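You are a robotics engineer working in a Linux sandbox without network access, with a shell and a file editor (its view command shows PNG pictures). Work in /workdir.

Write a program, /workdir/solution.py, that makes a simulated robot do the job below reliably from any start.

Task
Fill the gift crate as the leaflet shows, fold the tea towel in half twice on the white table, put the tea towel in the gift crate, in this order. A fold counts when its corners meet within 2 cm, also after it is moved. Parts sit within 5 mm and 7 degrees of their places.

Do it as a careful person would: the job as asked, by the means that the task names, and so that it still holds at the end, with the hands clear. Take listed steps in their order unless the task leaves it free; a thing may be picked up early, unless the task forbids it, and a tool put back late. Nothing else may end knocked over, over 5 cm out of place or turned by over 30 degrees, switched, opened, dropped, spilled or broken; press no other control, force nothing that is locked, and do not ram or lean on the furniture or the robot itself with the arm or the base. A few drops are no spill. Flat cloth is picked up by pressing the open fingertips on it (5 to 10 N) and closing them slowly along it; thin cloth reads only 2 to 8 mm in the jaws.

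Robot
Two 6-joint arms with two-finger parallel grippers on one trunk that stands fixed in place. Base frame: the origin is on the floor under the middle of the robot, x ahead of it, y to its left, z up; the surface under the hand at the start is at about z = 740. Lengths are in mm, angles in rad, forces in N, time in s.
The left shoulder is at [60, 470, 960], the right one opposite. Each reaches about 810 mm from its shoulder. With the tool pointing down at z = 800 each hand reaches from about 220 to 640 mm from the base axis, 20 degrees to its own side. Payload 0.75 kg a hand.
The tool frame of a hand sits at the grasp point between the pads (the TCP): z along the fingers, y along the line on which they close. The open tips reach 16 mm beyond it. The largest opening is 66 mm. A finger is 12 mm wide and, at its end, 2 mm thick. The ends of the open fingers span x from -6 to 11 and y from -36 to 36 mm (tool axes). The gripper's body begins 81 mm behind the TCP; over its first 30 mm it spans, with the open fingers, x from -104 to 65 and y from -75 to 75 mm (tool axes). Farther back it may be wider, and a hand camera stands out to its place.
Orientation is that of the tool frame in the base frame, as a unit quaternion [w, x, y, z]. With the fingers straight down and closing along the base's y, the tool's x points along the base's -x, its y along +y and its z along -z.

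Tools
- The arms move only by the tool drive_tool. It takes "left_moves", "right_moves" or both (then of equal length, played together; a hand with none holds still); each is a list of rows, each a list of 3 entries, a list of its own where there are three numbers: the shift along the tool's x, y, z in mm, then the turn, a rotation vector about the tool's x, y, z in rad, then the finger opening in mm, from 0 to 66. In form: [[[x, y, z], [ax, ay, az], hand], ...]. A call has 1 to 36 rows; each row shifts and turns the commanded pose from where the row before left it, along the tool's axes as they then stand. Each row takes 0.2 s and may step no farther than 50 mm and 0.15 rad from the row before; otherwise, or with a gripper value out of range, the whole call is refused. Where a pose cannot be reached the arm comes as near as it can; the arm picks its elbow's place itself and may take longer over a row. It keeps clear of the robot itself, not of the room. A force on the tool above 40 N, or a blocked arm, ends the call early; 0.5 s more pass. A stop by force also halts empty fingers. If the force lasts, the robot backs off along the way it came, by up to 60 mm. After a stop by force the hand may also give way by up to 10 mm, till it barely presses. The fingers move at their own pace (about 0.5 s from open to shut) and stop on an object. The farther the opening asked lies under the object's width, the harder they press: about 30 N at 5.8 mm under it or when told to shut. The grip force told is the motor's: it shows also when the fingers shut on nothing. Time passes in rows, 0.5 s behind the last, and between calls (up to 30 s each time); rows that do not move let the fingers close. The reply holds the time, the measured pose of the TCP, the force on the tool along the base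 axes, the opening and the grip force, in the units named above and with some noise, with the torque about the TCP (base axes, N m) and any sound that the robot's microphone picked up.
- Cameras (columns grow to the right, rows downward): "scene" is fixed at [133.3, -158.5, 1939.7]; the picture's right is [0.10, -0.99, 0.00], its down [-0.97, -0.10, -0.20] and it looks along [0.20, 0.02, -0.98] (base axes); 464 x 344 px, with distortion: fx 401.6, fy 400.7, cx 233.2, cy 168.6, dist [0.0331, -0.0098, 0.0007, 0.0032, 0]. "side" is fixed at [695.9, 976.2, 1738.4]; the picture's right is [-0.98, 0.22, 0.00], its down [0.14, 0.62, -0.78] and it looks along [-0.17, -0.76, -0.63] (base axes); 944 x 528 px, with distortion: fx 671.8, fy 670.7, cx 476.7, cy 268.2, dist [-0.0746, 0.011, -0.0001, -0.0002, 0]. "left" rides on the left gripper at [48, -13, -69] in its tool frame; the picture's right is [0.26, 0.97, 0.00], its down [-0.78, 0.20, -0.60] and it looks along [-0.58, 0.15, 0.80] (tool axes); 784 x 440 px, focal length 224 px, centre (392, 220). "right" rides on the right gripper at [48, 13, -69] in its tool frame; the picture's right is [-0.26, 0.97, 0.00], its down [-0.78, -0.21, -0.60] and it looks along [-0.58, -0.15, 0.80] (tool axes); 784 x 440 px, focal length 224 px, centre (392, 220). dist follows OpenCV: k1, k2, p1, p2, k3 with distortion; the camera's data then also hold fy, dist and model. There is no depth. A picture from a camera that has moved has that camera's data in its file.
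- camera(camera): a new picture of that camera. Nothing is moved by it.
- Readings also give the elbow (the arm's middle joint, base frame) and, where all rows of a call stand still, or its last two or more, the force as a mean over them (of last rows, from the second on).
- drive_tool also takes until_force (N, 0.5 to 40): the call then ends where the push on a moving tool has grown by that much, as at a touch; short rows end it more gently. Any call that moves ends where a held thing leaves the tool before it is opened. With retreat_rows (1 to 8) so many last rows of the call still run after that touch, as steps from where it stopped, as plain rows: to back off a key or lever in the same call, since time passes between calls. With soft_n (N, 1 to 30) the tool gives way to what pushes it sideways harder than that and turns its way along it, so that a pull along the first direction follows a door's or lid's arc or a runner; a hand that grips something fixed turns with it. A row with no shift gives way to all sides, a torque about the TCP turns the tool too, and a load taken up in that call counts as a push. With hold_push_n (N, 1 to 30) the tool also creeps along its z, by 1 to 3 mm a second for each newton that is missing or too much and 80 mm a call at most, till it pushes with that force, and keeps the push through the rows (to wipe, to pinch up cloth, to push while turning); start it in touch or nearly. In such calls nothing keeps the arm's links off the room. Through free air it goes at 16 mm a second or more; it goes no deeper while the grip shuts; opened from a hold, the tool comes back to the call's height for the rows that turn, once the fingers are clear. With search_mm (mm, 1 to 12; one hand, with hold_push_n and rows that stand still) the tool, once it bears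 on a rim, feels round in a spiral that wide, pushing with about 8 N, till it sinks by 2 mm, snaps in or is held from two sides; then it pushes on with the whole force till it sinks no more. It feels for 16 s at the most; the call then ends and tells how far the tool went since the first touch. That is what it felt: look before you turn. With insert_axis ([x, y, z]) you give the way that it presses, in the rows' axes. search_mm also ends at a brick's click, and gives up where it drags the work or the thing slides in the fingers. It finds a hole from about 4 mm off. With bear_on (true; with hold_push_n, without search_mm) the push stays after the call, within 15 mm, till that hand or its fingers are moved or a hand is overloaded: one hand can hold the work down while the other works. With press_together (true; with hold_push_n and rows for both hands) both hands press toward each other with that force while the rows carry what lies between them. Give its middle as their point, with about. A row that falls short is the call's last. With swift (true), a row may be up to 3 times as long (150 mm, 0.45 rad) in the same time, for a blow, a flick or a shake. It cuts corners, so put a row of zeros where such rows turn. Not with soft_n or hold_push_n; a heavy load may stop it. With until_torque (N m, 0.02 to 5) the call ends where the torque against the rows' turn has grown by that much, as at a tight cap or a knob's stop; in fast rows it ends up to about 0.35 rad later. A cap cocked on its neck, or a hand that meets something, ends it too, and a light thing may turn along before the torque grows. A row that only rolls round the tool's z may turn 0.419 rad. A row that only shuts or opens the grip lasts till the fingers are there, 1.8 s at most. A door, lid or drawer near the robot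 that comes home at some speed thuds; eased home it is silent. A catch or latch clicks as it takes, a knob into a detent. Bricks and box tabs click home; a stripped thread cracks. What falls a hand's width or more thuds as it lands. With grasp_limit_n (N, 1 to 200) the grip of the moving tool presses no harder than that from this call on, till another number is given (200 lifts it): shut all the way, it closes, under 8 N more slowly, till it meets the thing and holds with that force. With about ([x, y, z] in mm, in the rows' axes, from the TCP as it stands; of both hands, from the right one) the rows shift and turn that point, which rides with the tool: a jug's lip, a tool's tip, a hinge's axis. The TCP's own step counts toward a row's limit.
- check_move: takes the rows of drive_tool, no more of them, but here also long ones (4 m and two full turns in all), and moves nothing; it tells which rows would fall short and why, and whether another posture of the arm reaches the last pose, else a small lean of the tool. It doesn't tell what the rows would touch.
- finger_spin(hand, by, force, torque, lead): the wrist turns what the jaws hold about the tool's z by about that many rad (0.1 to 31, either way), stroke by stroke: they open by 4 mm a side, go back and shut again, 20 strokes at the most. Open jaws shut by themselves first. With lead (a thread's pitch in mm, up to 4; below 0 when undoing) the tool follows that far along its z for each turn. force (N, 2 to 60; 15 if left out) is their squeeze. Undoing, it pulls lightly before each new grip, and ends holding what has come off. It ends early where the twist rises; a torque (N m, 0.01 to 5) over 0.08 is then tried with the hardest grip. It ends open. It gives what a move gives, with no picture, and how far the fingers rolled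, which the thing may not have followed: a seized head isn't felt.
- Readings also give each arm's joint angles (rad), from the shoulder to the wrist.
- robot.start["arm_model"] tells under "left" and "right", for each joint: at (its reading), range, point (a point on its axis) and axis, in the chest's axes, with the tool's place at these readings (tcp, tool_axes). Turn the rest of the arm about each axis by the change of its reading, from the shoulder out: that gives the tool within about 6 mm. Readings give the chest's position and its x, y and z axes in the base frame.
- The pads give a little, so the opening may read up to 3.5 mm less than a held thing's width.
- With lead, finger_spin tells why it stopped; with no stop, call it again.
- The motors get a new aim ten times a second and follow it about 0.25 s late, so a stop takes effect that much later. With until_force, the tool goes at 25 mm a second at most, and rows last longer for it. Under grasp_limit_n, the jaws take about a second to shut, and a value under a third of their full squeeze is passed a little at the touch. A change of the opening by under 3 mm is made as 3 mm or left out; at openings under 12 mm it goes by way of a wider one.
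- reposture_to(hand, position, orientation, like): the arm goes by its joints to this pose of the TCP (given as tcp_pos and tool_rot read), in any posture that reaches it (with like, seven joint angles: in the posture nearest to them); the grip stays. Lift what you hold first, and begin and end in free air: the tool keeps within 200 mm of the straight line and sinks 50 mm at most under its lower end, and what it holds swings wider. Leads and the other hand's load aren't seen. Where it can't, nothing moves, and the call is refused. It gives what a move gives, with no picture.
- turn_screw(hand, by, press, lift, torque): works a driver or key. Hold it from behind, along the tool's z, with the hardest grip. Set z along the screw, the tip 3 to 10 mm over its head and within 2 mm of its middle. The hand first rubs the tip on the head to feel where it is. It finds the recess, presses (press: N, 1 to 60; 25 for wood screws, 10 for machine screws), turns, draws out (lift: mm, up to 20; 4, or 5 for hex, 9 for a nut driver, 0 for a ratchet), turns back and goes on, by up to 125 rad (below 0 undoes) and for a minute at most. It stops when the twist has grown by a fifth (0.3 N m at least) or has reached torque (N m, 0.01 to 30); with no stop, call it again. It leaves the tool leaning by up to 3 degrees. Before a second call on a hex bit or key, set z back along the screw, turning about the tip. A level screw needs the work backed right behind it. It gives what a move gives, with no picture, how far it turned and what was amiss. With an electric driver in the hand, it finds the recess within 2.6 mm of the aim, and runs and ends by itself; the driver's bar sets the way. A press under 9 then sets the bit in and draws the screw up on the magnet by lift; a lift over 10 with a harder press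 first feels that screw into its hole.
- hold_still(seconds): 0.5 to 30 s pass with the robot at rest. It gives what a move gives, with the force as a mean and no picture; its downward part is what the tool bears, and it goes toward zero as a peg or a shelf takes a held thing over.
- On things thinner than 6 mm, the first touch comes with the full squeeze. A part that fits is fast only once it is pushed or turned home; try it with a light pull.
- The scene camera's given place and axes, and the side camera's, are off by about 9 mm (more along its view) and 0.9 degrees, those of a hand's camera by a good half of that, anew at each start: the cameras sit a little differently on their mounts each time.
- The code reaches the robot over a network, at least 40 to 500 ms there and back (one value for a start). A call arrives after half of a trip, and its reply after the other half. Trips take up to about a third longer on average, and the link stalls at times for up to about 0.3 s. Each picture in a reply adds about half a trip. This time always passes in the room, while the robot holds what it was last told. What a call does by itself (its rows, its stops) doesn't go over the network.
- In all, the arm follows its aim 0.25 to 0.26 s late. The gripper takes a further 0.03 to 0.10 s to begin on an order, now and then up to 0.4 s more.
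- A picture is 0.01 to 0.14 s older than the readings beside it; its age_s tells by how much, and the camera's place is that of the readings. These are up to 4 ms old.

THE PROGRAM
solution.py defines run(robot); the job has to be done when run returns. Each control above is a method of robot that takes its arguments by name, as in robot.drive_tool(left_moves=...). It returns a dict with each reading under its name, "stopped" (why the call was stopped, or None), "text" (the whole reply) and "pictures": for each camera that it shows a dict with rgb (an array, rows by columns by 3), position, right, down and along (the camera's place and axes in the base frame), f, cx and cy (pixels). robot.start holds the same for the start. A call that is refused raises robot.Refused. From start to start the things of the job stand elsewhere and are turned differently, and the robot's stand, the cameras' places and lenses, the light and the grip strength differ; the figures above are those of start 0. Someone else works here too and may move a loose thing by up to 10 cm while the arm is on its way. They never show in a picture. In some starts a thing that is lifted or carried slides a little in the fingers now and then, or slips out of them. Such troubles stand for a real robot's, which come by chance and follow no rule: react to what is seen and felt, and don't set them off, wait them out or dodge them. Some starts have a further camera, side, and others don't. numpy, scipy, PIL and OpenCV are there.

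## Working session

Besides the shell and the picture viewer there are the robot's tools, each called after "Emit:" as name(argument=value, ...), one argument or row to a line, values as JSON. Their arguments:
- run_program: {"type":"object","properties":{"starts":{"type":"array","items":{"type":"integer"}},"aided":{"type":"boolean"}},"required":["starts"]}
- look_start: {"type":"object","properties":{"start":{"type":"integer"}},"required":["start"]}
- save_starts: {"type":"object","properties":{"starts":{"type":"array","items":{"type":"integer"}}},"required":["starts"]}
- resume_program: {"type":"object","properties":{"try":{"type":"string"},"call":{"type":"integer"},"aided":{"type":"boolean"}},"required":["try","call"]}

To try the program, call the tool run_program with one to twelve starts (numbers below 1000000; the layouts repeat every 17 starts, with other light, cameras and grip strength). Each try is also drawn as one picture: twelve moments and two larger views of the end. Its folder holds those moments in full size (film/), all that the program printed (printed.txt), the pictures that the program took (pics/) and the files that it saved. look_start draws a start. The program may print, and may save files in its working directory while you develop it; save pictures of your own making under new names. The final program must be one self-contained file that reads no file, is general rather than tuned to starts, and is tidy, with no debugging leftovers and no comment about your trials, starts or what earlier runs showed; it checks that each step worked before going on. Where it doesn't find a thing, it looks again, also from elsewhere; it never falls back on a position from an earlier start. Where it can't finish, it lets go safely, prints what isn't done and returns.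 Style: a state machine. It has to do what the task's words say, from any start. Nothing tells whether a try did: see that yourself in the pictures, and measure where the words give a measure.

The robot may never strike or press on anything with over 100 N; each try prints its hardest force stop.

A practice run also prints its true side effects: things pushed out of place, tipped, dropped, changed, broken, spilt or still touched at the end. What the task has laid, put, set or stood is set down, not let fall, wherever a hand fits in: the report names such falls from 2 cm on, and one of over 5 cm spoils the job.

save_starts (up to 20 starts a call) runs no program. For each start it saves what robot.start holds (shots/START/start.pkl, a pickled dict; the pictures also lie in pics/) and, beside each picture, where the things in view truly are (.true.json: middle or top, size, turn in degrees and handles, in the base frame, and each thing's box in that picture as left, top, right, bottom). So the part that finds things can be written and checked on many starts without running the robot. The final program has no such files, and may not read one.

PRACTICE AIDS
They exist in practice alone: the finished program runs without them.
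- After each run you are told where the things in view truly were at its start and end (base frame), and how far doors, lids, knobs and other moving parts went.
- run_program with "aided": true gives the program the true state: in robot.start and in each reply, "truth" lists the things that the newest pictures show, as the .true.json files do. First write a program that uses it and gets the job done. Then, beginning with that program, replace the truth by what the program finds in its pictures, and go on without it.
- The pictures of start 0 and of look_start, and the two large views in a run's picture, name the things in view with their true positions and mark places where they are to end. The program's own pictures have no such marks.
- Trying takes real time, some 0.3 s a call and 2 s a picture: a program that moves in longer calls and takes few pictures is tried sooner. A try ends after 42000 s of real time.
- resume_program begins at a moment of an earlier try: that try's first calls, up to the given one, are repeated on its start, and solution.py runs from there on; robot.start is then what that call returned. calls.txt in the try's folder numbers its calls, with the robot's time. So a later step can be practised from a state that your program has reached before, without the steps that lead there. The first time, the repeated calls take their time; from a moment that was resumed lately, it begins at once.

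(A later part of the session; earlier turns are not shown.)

View /workdir/tmp/a.png

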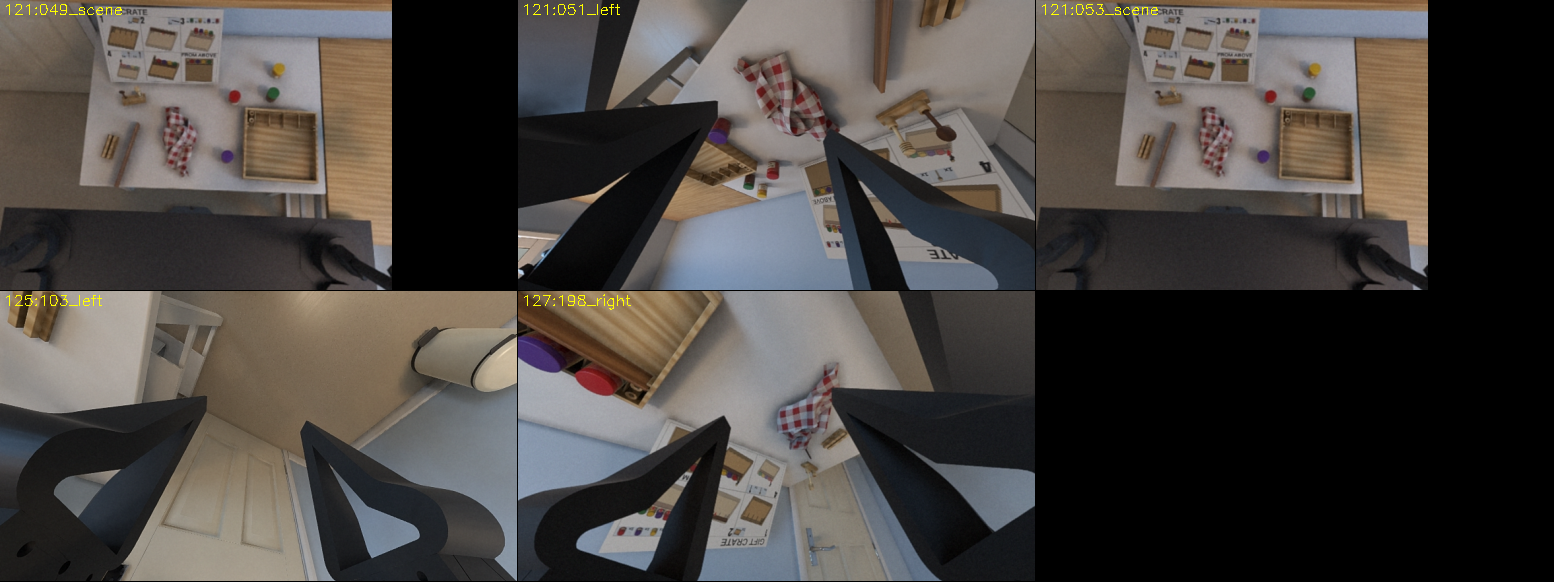

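```bash
cd /workdir; wc -l src/*; cat build.sh; cat d.sh
```

```text
   178 src/a_geom.py
   240 src/b_view.py
   215 src/c_arm.py
   210 src/d_rig.py
   242 src/e_models.py
   202 src/f_plan.py
   272 src/g_bench.py
   423 src/h_fill.py
   666 src/i_towel.py
   106 src/j_job.py
  2754 total
#!/bin/bash
# build.sh -> final solution (drops lines marked "# DEV"); build.sh exp/a.py ... -> dev build with logger
cd /workdir
if [ $# -eq 0 ]; then cat src/*.py | grep -v '# DEV$' > solution.py; else cat src/*.py exp/dev.py "$@" exp/logger.py > solution.py; fi
python3 -c "import solution"
#!/bin/bash
# d.sh RUN [grep -v pattern] : compact debug log
grep -v '^    \|^  File\|Traceback' /workdir/runs/$1*/dbg.txt | sed 's/  */ /g; s/\[ /[/g; s/ \]/]/g; s/-0\. /0 /g; s/\. / /g; s/\.\]/]/g' | sed 's/np.float64//g; s/array//g; s/\.,//g' | grep -v "${2:-XXXX}"
```

```bash
cd /workdir; cat src/i_towel.py
```

```text
# --------------------------------------------------------------------------
# The tea towel. It is lifted by its corners so that its own weight straightens it.
# --------------------------------------------------------------------------

TOWEL_WIDTH, TOWEL_LENGTH = 300.0, 420.0
DIAGONAL = math.hypot(TOWEL_WIDTH, TOWEL_LENGTH)
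NIP = vec(8, 0, 16.5)  # where the fingertips hold cloth, in the tool frame
AJAR = 36.0  # the usual opening before a pinch
CLOTH = 1.1  # the least opening that cloth gives

Corner = collections.namedtuple("Corner", "tip inward blunt", defaults=[0.0])
# The fingers meet at `point`. One of them may stand there from the start, while the other begins
# in the direction `away` from it, and `drop` lower: on the bare table, to push several layers up.
Pinch = collections.namedtuple("Pinch", "point yaws opening away drop", defaults=[vec(0, 0, 0), 0.0])
# Pinches of the left and the right hand, given along the two edges of a corner.
FLAT_PINCHES = Pinch(vec(21, 45, 0), [0], AJAR, -EY), Pinch(vec(45, 21, 0), [math.pi / 2], AJAR, -EX)
DOUBLE_PINCHES = Pinch(vec(28, 40, 0), [0], 52, -EY, 1.6), Pinch(vec(40, 30, 0), [math.pi / 2], 52, -EX, 1.6)
FOURFOLD_BITE = 48.0


def tips(arm):
    return apply(arm.pose, NIP)


def tips_at(point, R):
    return pose(point - R @ NIP, R)


def opened(T, pinch, opening):
    """The pose of a hand at an opening, if its fingers meet at T."""
    away, point = np.sign(T[:3, 1] @ pinch.away) * T[:3, 1], apply(T, NIP)
    roll = rot(pinch.drop / max(opening, 18) * np.cross(UP, away))
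    return tips_at(point + roll @ away * max(opening, 4) / 2, roll @ T[:3, :3])


def push(arm, T, force, slide):
    """How far beyond T to send a soft arm, so that it presses straight down while it slides.

    It is softer the farther it reaches, and digs in when it slides outward.
    """
    back = at_height(arm.shoulder - T[:3, 3], 0)
    depth = force * (norm(back) / 480) ** 2 * (1 + 0.5 * unit(back) @ slide / max(norm(slide), 1))
    return max(depth, 3) * (0.57 * unit(back) - UP)


def mirrored(pinch):
    """The same pinch of a corner that lies the other side up."""
    return pinch._replace(point=pinch.point[[1, 0, 2]], yaws=np.subtract(math.pi / 2, pinch.yaws), away=pinch.away[[1, 0, 2]])


def at_corner(corner, pinch):
    yaw = heading(corner.inward) - math.pi / 4
    return pinch._replace(point=apply(level(corner.tip, yaw), pinch.point), yaws=np.add(pinch.yaws, yaw),
                          away=rot(yaw * UP) @ pinch.away)


def crossing(lines):
    """The point nearest to some lines, each given by two points, and how far the farthest passes from it."""
    across = [np.eye(3) - np.outer(unit(b - a), unit(b - a)) for a, b in lines]
    point = np.linalg.lstsq(sum(across), sum(M @ a for M, (a, _) in zip(across, lines)), rcond=None)[0]
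    return point, max(norm(M @ (point - a)) for M, (a, _) in zip(across, lines))


def corner_of(points, outward):
    """The corner of a patch that lies farthest in a direction: the tightest right angle around it."""
    tip = points[(points @ outward).argmax()]
    close = points[np.linalg.norm(points - tip, axis=1) < 60] - tip
    wedges = []
    for angle in heading(-close.mean(0)) + np.linspace(-0.5, 0.5, 41):
        normals = np.array([toward(angle - math.pi / 4), toward(angle + math.pi / 4)])
        apex = (close @ normals.T).max(0) @ normals
        wedges.append((norm(apex) + 5 * norm(toward(angle) + unit(close.mean(0))), apex, -toward(angle)))
    _, apex, inward = cheapest(wedges)
    return Corner(at_height(tip + apex * min(1, 6 / (norm(apex) + 1e-6)), TABLE), inward, norm(apex))


def squared(left, right):
    """The two corners of an edge, each pointing as that edge demands."""
    along = unit(left.tip - right.tip)
    across = np.cross(along, UP) * np.sign(left.inward[0] + right.inward[0])
    return [corner._replace(inward=unit(across - side * along)) for corner, side in ((left, 1), (right, -1))]


def edge(middle, width, facing=1):
    """The left and right corner of an edge that faces the robot, or with `facing` -1 away from it."""
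    return [Corner(middle + side * width / 2 * EY, unit((facing, -side, 0))) for side in (1, -1)]


def lie_flat(corners):
    """Whether the corners of a short edge are sharp and as far apart as they should be."""
    return abs(norm(corners[0].tip - corners[1].tip) - TOWEL_WIDTH) < 22 and max(corner.blunt for corner in corners) < 19


def glide(paths, goals, step):
    """Extend paths in step with each other: the fingertips go straight while the wrists turn evenly."""
    rows = math.ceil(max(norm(gap(path.end, goals[path.arm]) * (1, 1, 1, 150, 150, 150)) for path in paths) / step + 0.01)
    return [path.glide(goals[path.arm], NIP, rows) for path in paths]


class Hands:
    """The two hands as they deal with cloth."""

    def __init__(self, bench):
        self.bench = bench
        self.left, self.right = bench.arms
        self.yaws = {}  # for each hand that holds the towel, how it is turned

    def obstacles(self):
        return [(ROOM, pose(-20 * UP)), (STAND, pose())] + self.bench.things()

    def hold_poses(self, arm, point, yaw, before, steady=None):
        """(cost, pose) for the ways to hold the fingertips at a point, if need be with a `steady` lean."""
        way = heading(point - arm.shoulder)
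        for lean, to, turn in itertools.product(np.arange(0, 1.45, 0.12), (way, way - 0.5, way + 0.5, yaw), (0, -0.4, 0.4)):
            T = tips_at(point, downward(yaw + turn, lean, to))
            tilt = abs(lean - 0.35) if steady is None else 8 * norm(T[:3, 2] - downward(yaw, steady)[:, 2])
            yield arm.strain(T) + tilt + 5 * abs(turn) + 2 * norm(gap(before, T)[3:]), T

    def pinch_poses(self, arm, pinch):
        """(cost, pose) for the ways to have the fingertips meet on the table, best at one of the pinch's yaws."""
        for yaw, turn, lean in itertools.product(pinch.yaws, np.arange(-3, 4) * 0.2, np.arange(-0.36, 1, 0.12)):
            T = tips_at(pinch.point + (2 + pinch.drop / 2 + max(3 * lean, -9 * lean)) * UP, downward(yaw + turn, lean))
            above = shifted(opened(T, pinch, pinch.opening), 50 * UP)
            yield arm.strain(T) + arm.strain(above) / 3 + abs(lean - 0.4) + (pinch.drop + 3 * (lean < 0.1)) * abs(lean - 0.12) + 8 * turn ** 2, T

    def choose(self, offers, before=None):
        """One pose from each arm's offers: the cheapest that keep clear of the room and of the other hand.

        The hands also keep clear of each other on their way from the poses `before`.
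        """
        shape = hand(AJAR)
        obstacles = self.obstacles() + [(shape, shifted(arm.pose, -sink * UP))
                                        for arm in self.bench.arms if arm not in offers for sink in (0, 30, 60)]
        ranked = [sorted((option for option in offer if option[0] < math.inf), key=lambda option: option[0])
                  for offer in offers.values()]
        clear = [itertools.islice((option for option in options if clearance(shape, option[1], obstacles, 13) > 12), 40)
                 for options in ranked]

        def apart(poses, share=0.0):
            first, *others = [nudged(T, share * gap(T, earlier)) for T, earlier in zip(poses, before or poses)]
            return clearance(shape, first, [(shape, T) for T in others])
        for choice in sorted(itertools.product(*clear), key=lambda choice: sum(cost for cost, _ in choice)):
            poses = [T for _, T in choice]
            if apart(poses) > 24 and min(apart(poses, 0.35), apart(poses, 0.65)) > 12:
                return dict(zip(offers, poses))
        raise Trouble("the hands cannot get there")

    def play(self, *paths):
        """Cloth that shifts in the fingers may stop a call, so go on for as long as they still feel it."""
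        for _ in range(8):
            stopped = self.bench.run(*paths)
            if any(arm.width < CLOTH for arm in self.yaws):
                raise Trouble("it has left the fingers")
            if not stopped:
                return
            if "left the tool" not in stopped:
                break
        raise Trouble(stopped)

    def draw(self, *stops, step=28.0, rest=0, steady=None):
        """Take the hands that hold the towel through stops, each a point for every such hand, the left first."""
        paths = [Path(arm) for arm in self.bench.arms if arm in self.yaws]
        for points in stops:
            begins = [apply(path.end, NIP) for path in paths]
            turns = [wrap(self.yaws[path.arm] + path.arm.outward * 0.7) - wrap(tool_yaw(path.end) + path.arm.outward * 0.7)
                     for path in paths]
            legs = math.ceil(max(*map(norm, np.subtract(points, begins) / 150), *map(abs, turns)) + 0.01)
            for left in np.linspace(1, 0, legs + 1)[1:]:
                offers = {path.arm: self.hold_poses(path.arm, point + left * (begin - point),
                                                    self.yaws[path.arm] - left * turn, path.end, steady)
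                          for path, point, begin, turn in zip(paths, points, begins, turns)}
                glide(paths, self.choose(offers, [path.end for path in paths]), step)
        self.play(*(path.wait(rest) for path in paths))
        dbg('  drew', [path.arm.width for path in paths], *[tips(path.arm).round() for path in paths], '|', *own())  # DEV

    def aim(self, pinches):
        """For each arm, the pose at which its fingers meet in a pinch."""
        goals = self.choose({arm: self.pinch_poses(arm, pinch) for arm, pinch in pinches.items()})
        dbg('  aim', *[(arm.side, apply(T, NIP).round(), round(tool_yaw(T) / DEG), round(math.acos(-T[2, 2]) / DEG)) for arm, T in goals.items()])  # DEV
        return goals

    def hover(self, poses):
        self.play(*glide([Path(arm) for arm in poses], {arm: shifted(T, 20 * UP) for arm, T in poses.items()}, 16))

    def pressing(self, steps, force):
        """Come close to the cloth. Gives paths that press the fingertips on it and go through (pose, opening) steps."""
        self.hover({arm: stops[0][0] for arm, stops in steps.items()})
        self.bench.settle(*steps, tries=1)
        paths = []
        for arm, stops in steps.items():
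            poses = [T for T, _ in stops]
            pushes = [push(arm, T, force, slide) for T, slide in zip(poses, np.gradient([apply(T, NIP) for T in poses], axis=0))]
            paths.append(Path(arm).line(poses[0], 5).by(pushes[0], 5))
            for i, (T, opening) in enumerate(stops[1:], 1):
                paths[-1].open(opening).add(shifted(T, pushes[i] - i / len(stops) * UP))
        return paths

    def pinch(self, pinches, force=9.0):
        """Pinch the cloth up. The hands that catch it are noted in `yaws`."""
        goals = self.aim(pinches)
        steps = {arm: [(opened(goals[arm], pinch, opening), opening) for opening in (*np.arange(pinch.opening, 13, -4), 0)]
                 for arm, pinch in pinches.items()}
        for arm, ((T, opening), *_) in reversed(steps.items()):
            self.bench.go(arm, shifted(T, 55 * UP), opening)
        paths = self.pressing(steps, force)
        with contextlib.suppress(Trouble):  # thick cloth may push back too hard
            self.play(*paths)
        dbg('  pressed', *[(arm.width, arm.grasp, (tips(arm) - apply(T, NIP)).round(), round(arm.force[2])) for arm, T in goals.items()], *own())  # DEV
        # Fingers that the table has held back shut fully only on a new order.
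        self.play(*(Path(arm).open(0).line(T, 10).open(4).wait(1).open(0).wait(1).by(30 * UP, 10) for arm, T in goals.items()))
        self.yaws.update({arm: tool_yaw(T) for arm, T in goals.items() if arm.width > CLOTH})
        [self.bench.look(arm) for arm in goals]; dbg('  lifted', [arm.width for arm in goals], *own())  # DEV

    def unpinch(self, pinches):
        """Set the cloth down and open the fingers: the inner one holds it, the outer one brushes the pinch flat."""
        goals = {arm: shifted(T, (1 + pinches[arm].drop / 2) * UP) for arm, T in self.aim(pinches).items()}
        paths = self.pressing({arm: [(opened(goals[arm], pinch._replace(drop=-1 - pinch.drop), opening), opening)
                                     for opening in (0, *np.arange(14, pinch.opening + 4, 5))]
                               for arm, pinch in pinches.items()}, 3.0)
        self.yaws = {}
        self.play(*paths)
        [self.bench.look(arm) for arm in goals]; dbg('  opened', *[g6(gap(arm.goal, arm.pose)) for arm in goals], *own(), gaps())  # DEV
        self.play(*(Path(arm).by(24 * UP, 8).by(-50 * arm.goal[:3, 2], 25) for arm in goals))
        [self.bench.look(arm) for arm in goals]  # DEV

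    def release(self, *arms):
        self.yaws = {arm: yaw for arm, yaw in self.yaws.items() if arm not in arms}
        away = {arm: unit(UP - 2 * arm.goal[:3, 2]) for arm in arms}
        self.play(*(Path(arm).open(AJAR).wait(1).by(24 * away[arm], 8).by(45 * away[arm], 25) for arm in arms))

    def unroll(self, pinches):
        """Set down an edge that is rolled back in the fingers, let it spring up, and stroke it flat."""
        goals = self.aim(pinches)
        self.play(*glide([Path(arm) for arm in goals], {arm: shifted(T, 6 * UP) for arm, T in goals.items()}, 8))
        self.bench.settle(*goals, tries=1)
        self.yaws = {}
        [self.bench.look(arm) for arm in goals]; dbg('  set', *[g6(gap(arm.goal, arm.pose)) for arm in goals], *own(), gaps())  # DEV

        def stroke(*steps):
            paths = [Path(arm) for arm in goals]
            for (opening, ahead, aside, up), path in itertools.product(steps, paths):
                arm = path.arm
                path.open(opening).line(shifted(goals[arm], ahead * pinches[arm].away + vec(0, aside * arm.outward, up)), 9)
            self.play(*paths)
            [self.bench.look(arm) for arm in goals]; dbg('  stroked', *own(), gaps())  # DEV
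        stroke((18, 7, 0, 6), (18, 7, 0, 6), (18, 9, 0, 18), (18, 27, 0, 32))
        stroke((0, 8, 0, 44), (0, -16, 0, 40), (0, -14, 0, 20), (0, 8, 0, 15), (0, 20, 0, 9), (0, 25, 0, -4), (0, 25, 0, 20))
        stroke((0, 20, 16, 22), (0, 26, 18, -4), (0, 26, 18, -4), (0, 26, 18, 50))

    def shove(self, places, spots):
        """Slide the flat towel through some places, with each hand's fingertips pressed on a spot of it."""
        track = places[:1]
        for place in places[1:]:
            begin, way = track[-1], gap(track[-1], place)
            rows = math.ceil(norm(way * (1, 1, 1, 0, 0, 130)) / 11)
            track += [nudged(begin, way * (i + 1) / rows) for i in range(rows)]

        def touching(arm, place, spot, yaw):
            point = apply(place, spot)
            reach = at_height(point - arm.shoulder, 0)
            lean = (0.12 + 0.75 * ramp(norm(reach), 470, 730)) * unit(reach) - 0.3 * ramp(point[0], 310, 240) * EX
            return tips_at(point, downward(heading(place[:3, 0]) + yaw, norm(lean), heading(lean)))

        def tours(arm, spot):
            for yaw in np.arange(16) * math.pi / 8:
< truncated lines 268-402 >
...thers - (x + 130, y), axis=1).min()
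            return abs(y) / 100 + 2 * ramp(room, 245, 195) ** 2 + 20 * ramp(room, 200, 100) + (crate > y - 215)
        y = min(range(-110, 90, 10), key=cost)
        self.site = vec(x, y, TABLE)
        dbg('site', self.site, np.linalg.norm(others - (x + 130, y), axis=1).min(), crate)  # DEV
        return crate - (y - 235) if crate > y - 215 else 0

    def lift_towel(self):
        """Take the heap by the part that sticks out most."""
        bench = self.bench
        bench.park()
        middle = self.patch(bench.look()).mean(0)
        arm = self.left if middle[1] > 0 else self.right
        self.swaps, self.flips, self.pinches = 0, 0, {}
        for attempt in range(4):
            points = self.patch(bench.peek(arm, middle - 30 * EX, 330, lean=0.05))
            middle = points.mean(0)
            room = at_floor(bench.free_space(bench.things()), points)
            end = points[np.argmax(np.linalg.norm(points - middle, axis=1) + 3 * np.minimum(room, 25)
                                   - 0.3 * np.linalg.norm(points - arm.shoulder, axis=1))]
            inward = unit(points[np.linalg.norm(points - end, axis=1) < 50].mean(0) - end)
            bench.heap = None
            self.pinch({arm: Pinch(at_height(end, TABLE) + (26 + 8 * attempt) * inward, range(6), 40 + 8 * attempt)}, 4 + 2 * attempt)
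            if self.yaws:
                self.draw([at_height(middle, TABLE + 220)], step=35)
                return State.TAKE_DIAGONAL
        raise Trouble("the fingers do not catch it")

    def take_diagonal(self):
        """Let the towel hang from one hand and take its lowest corner with the other, until they hold a diagonal."""
        bench = self.bench
        (holder,) = self.yaws
        taker, x, y = bench.other(holder), 360 - self.site[0], 50 - self.site[1]
        height, self.swaps = DIAGONAL + 80, self.swaps + 1
        for yaw in (1, 2.3, -0.3, 1.7, 0.4, 1) * (self.swaps < 6):
            self.yaws[holder] = -holder.outward * yaw
            self.draw([self.site + (x, y, height)], step=35, rest=3)
            caught = self.catch(holder, taker)
            if caught:
                break
            height = max(height - 130 * (caught is None), 330)
        else:
            raise Trouble("the fingers do not catch it")
        self.draw(self.abreast(x, y, 330, min(norm(tips(holder) - tips(taker)) - 25, DIAGONAL - 95)), step=35)
        self.span = self.stretch(DIAGONAL - 55) - 15
        if self.span > TOWEL_LENGTH - 30 and (taker is self.right or self.swaps > 1):
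            return State.TAKE_EDGE
        slope = self.span / 2.2 * unit((0, 1, -holder.outward))
        self.draw([self.site + (x, y, 280) + side * slope for side in (1, -1)], step=35)
        self.release(holder)
        bench.withdraw(holder, vec(0, 120 * holder.outward, 40), 40)
        return State.TAKE_DIAGONAL

    def let_down(self, y, hanging):
        """Let the end of the towel down in front of the table."""
        gap_x = max(-110, 180 - self.site[0])
        for x, z, step, rest in ((0, 45, 32, 0), (gap_x, 40, 14, 4), (gap_x, -45, 20, 0)):
            left, right = self.abreast(x, y, hanging + z)
            left[0] = max(left[0], 180 + 90 * ramp(left[1], 300, 400))  # clear of its own shoulder
            self.draw([left, right], step=step, rest=rest)

    def lay(self, y, hanging):
        """Draw the towel over the table's edge, so that its end trails flat. Gives a view from above."""
        far = self.farthest(0.8 * hanging, y)
        height = hanging * (math.sqrt(0.02 + 1.35 * (1 - far / hanging)) - 0.14)
        self.let_down(y, hanging)
        self.draw(self.abreast(20, y, height), self.abreast(far, y, height), step=22)
        for _ in range(3):
            view = self.bench.look()
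            lack = self.site[0] - np.percentile(self.patch(view)[:, 0], 0.2)
            dbg('  laid', far, height, lack)  # DEV
            if lack < 20 or height > hanging - 70:
                break
            height += min(lack, 45)
            self.draw(self.abreast(far, y, height), step=15)
        return view

    def find_end(self, view):
        """Find the corners of the end that trails over the table. Tells whether they lie flat."""
        x = np.percentile(self.patch(view)[:, 0], 3)
        seen = [self.corner_in(view, corner) for corner in edge(vec(x, *self.site[1:]), TOWEL_WIDTH)]
        (left, left_clear), (right, right_clear) = seen
        if left_clear and not right_clear:
            right = Corner(left.tip + TOWEL_WIDTH * toward(heading(left.inward) - math.pi / 4), EX)
        elif right_clear and not left_clear:
            left = Corner(right.tip + TOWEL_WIDTH * toward(heading(right.inward) + math.pi / 4), EX)
        self.corners = squared(left, right)
        return lie_flat(self.corners)

    def take_edge(self):
        """Held along its diagonal, the towel trails its other two corners over the table. Pinch the right one."""
        y = self.span / 2 - 130
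        points = self.patch(self.lay(y, TOWEL_WIDTH * TOWEL_LENGTH / DIAGONAL))
        inward = unit((1, 0.4, 0))
        peak = Corner(points[(points @ inward).argmin()], inward)
        self.draw([vec(tips(self.left)[0], self.site[1] + 175, TABLE + 45), tips(self.right)])
        self.release(self.left)
        for extra in (0, 6, 12):
            peak = self.find_corner(self.left, Corner(peak.tip, inward), 60)
            yaws = heading(peak.inward) + vec(-135, -45, 45, 135) * DEG
            self.pinch({self.left: Pinch(peak.tip + (33 + extra) * peak.inward, yaws, 34 + extra)})
            if self.left in self.yaws:
                break
        else:
            raise Trouble("the fingers do not catch it")
        self.yaws = {self.left: max(-1.6, self.yaws[self.left] - 0.8), self.right: 0.9}
        self.draw([at_height(tips(arm), TABLE + 200) for arm in self.bench.arms], self.abreast(100, 0, TOWEL_LENGTH - 10, 205))
        self.span = self.stretch(TOWEL_WIDTH - 30) - 10
        return State.SPREAD

    def spread(self):
        """Lay the towel's lower end down. Unless all four corners are fit for the fold, take it by that end next."""
        if self.find_end(self.lay(0, TOWEL_LENGTH - 45)) and self.pinches:
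            return State.FIRST_FOLD
        far = self.farthest(240, 0)
        self.draw(self.abreast(far, 0, 70), self.abreast(far - 35, 0, 22))
        self.release(*self.bench.arms)
        self.flips += 1
        if self.flips > 4 or abs(norm(self.corners[0].tip - self.corners[1].tip) - TOWEL_WIDTH + 30) > 70:
            raise Trouble("it does not lie flat")
        return State.TAKE_END

    def take_corners(self, corners, pinches):
        """Pinch the two corners of an edge, with a wider bite where that fails, and note how they are held."""
        for extra in (0, 3, 6):
            todo = {}
            for arm, corner, pinch in zip(self.bench.arms, corners, pinches):
                if arm not in self.yaws:
                    self.pinches[arm] = pinch._replace(point=pinch.point + extra * (vec(1, 1, 0) - pinch.away), opening=pinch.opening + extra)
                    todo[arm] = at_corner(self.find_corner(arm, corner, 60) if extra else corner, self.pinches[arm])
            self.pinch(todo)
            for arm in todo.keys() & self.yaws.keys():
                self.pinches[arm] = self.pinches[arm]._replace(yaws=self.pinches[arm].yaws + (self.yaws[arm] - todo[arm].yaws))
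            if len(self.yaws) == 2:
                self.span = norm(tips(self.left) - tips(self.right))
                return
        raise Trouble("the fingers do not catch it")

    def meeting(self, corners, short=0.0):
        """The pinches that put the held corners on these, or `short` of them."""
        shift = short * unit(corners[0].inward + corners[1].inward)
        return {arm: at_corner(corner._replace(tip=corner.tip + shift), self.pinches[arm])
                for arm, corner in zip(self.bench.arms, corners)}

    def take_end(self):
        corners = squared(*map(self.find_corner, self.bench.arms, self.corners))
        self.take_corners(corners, FLAT_PINCHES)
        if not lie_flat(corners):
            self.pinches = {}
        self.draw(self.abreast(90, 0, 250), self.abreast(80, 0, TOWEL_LENGTH), step=32)
        return State.SPREAD

    def fold(self, size, let_go):
        """Bring the held corners onto those that lie, and check the size of what is left."""
        bench = self.bench
        self.hover(self.aim(self.meeting(self.corners, 18)))
        seen = [self.corner_in(bench.look(arm), corner, 22) for arm, corner in zip(bench.arms, self.corners)]
        self.corners = squared(*(close if clear else rough for (close, clear), rough in zip(seen, self.corners)))
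        let_go(self.meeting(self.corners))
        bench.park()
        sides = sorted(cv2.minAreaRect(self.patch(bench.look())[:, :2].astype(np.float32))[1])
        dbg('FOLDED', sides, *own(), gaps()); portrait(self, size[0] < 200)  # DEV
        if abs(np.subtract(sides, size) - 5).max() > 28:
            raise Trouble("the fold is not even")

    def over(self, short, height):
        """Where the hands are on their way to the corners that lie."""
        return [pinch.point + height * UP for pinch in self.meeting(self.corners, short).values()]

    def first_fold(self):
        behind = (tips(self.left) - self.over(0, 0)[0])[0]
        self.draw(self.over(min(behind, 165), 125), self.over(60, 55), step=18)
        self.fold((TOWEL_LENGTH / 2, TOWEL_WIDTH), self.unpinch)
        return State.TURN_TOWEL

    def placed(self, depth):
        """The pose of the towel's middle, with x pointing from its corners to the last fold."""
        left, right = self.corners
        ahead = unit(left.inward + right.inward)
        return level((left.tip + right.tip + depth * ahead) / 2, heading(ahead))

    def find_edge(self, middle, width, facing):
        return squared(*(self.find_corner(arm, corner, 70) for arm, corner in zip(self.bench.arms, edge(middle, width, facing))))

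    def turn_towel(self):
        """Give the folded towel a quarter turn on the table, and take it by its near end."""
        begin = self.placed(TOWEL_LENGTH / 2)
        pivot, middle = self.site + 130 * EX, vec(max(self.site[0] - 5, 278) + TOWEL_WIDTH / 2, *self.site[1:])
        self.shove([begin, level(pivot, -0.4), level(pivot, -1.1), level(middle, -math.pi / 2)], [vec(-70, 90, 4), vec(70, -90, 4)])
        self.corners = self.find_edge(middle - TOWEL_WIDTH / 2 * EX, TOWEL_LENGTH / 2, 1)
        self.take_corners(self.corners, DOUBLE_PINCHES)
        return State.SECOND_FOLD

    def second_fold(self):
        """Draw the towel nearer, and fold it away from the robot."""
        self.draw(self.over(-30, 50), self.over(-75, 110), step=14, steady=0.4)
        view = self.bench.look()
        middle = vec(np.percentile(self.patch(view)[:, 0], 99), (tips(self.left) + tips(self.right))[1] / 2, TABLE)
        self.corners = squared(*(self.corner_in(view, corner, 50)[0] for corner in edge(middle, TOWEL_LENGTH / 2, -1)))
        self.pinches = {arm: mirrored(pinch) for arm, pinch in self.pinches.items()}
        self.draw(self.over(110, 105), self.over(48, 58), step=14, steady=0.4)
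        self.fold((TOWEL_WIDTH / 2, TOWEL_LENGTH / 2), self.unroll)
        return State.TAKE_FOLDED

    def entry(self):
        """The way into the crate, and the towel's length along it if it is to fit."""
        crate = self.bench.crate
        turn = max(QUARTERS, key=lambda turn: -(crate @ turn)[1, 0])
        return (crate @ turn)[:3, 0], (TOWEL_LENGTH if abs(turn[0, 0]) > 0.5 else TOWEL_WIDTH) / 2

    def take_folded(self):
        """Take all four layers at the middle of the folded edge that is to go first."""
        bench, arm = self.bench, self.right
        bench.follow_crate()
        place, (_, length) = self.placed(TOWEL_WIDTH / 2), self.entry()
        self.leading, skew = (place[:3, 1], 0.3) if length > TOWEL_WIDTH / 2 else (place[:3, 0], 0)
        brink = place[:3, 3] + length / 2 * self.leading
        points = bench.towel_points(bench.peek(arm, brink, 200, lean=0.2), near(pose(brink), 60), 1.0, TABLE + 5) - brink
        beyond = points[abs(points @ np.cross(UP, self.leading)) < 25] @ self.leading
        if len(beyond) < 300 or beyond.max() > 45:
            raise Trouble("it is not where it was")
        brink += np.percentile(beyond, 99) * self.leading
        dbg('  brink', brink.round(), np.percentile(beyond, 99))  # DEV
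        away = rot(skew * UP) @ self.leading
        self.pinch({arm: Pinch(brink - FOURFOLD_BITE * self.leading, [heading(away) + math.pi / 2], 64, away, 3.0)})
        if not self.yaws:
            raise Trouble("the fingers do not catch it")
        return State.STOW

    def stow(self):
        """Tow the towel over the table and the crate's rim, so that its layers stay on each other."""
        bench, arm = self.bench, self.right
        way, length = self.entry()
        over_jars = way @ bench.crate[:3, 1] < -0.5
        middle = apply(bench.crate, (14 * over_jars, (Crate.SLOT - 3 - Crate.INNER) / 2, 0))
        height, bar = (Crate.RIM + 23 * over_jars + length / 6) * UP, 0.65 * (length - FOURFOLD_BITE)
        skew, lean = self.yaws[arm] - heading(self.leading), math.acos(-arm.goal[2, 2])

        # The towel follows the hand like a trailer, whose axle is to come in line before the crate.
        ends = [at_height(tips(arm), TABLE) - bar * self.leading, middle - 180 * way]
        axle = CubicHermiteSpline([0, 1], ends, norm(ends[1] - ends[0]) * np.array([self.leading, way]))
        for share in (0.15, 0.4, 0.7, 1):
            ahead = unit(axle(share, 1))
            self.yaws[arm] = heading(ahead) + skew
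            self.draw([axle(share) + bar * ahead + min(1, 0.6 + share) * height], step=14, steady=lean)
            bench.look(arm); dbg('TOW', gaps())  # DEV
        end = middle + (length / 2 - FOURFOLD_BITE + 6) * way
        self.draw([end - 14 * way + height], step=12, steady=lean)
        bench.look(arm); dbg('IN', *apply(inv(bench.crate), own()).round(), gaps())  # DEV
        self.unpinch({arm: Pinch(end + (Crate.FLOOR + 4) * UP, [self.yaws[arm]], 40, way)})
        dbg('STOWED', *apply(inv(bench.crate), own()).round(), gaps()); portrait(self, True)  # DEV
        return State.INSPECT

    def rescue_towel(self):
        """Put down what the hands still hold, and begin anew."""
        self.yaws = {arm: yaw for arm, yaw in self.yaws.items() if arm.width > CLOTH}
        for arm in self.bench.arms:
            if arm not in self.yaws:
                self.release(arm)
                self.bench.move(self.bench.aside(arm))
        if self.yaws:
            apart = 140 if len(self.yaws) > 1 else 1
            self.draw(*(self.abreast(x, -30, z, apart)[:len(self.yaws)] for x, z in ((170, 400), (150, 250), (40, 45))))
            self.release(*self.yaws)
        return State.LIFT_TOWEL
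```

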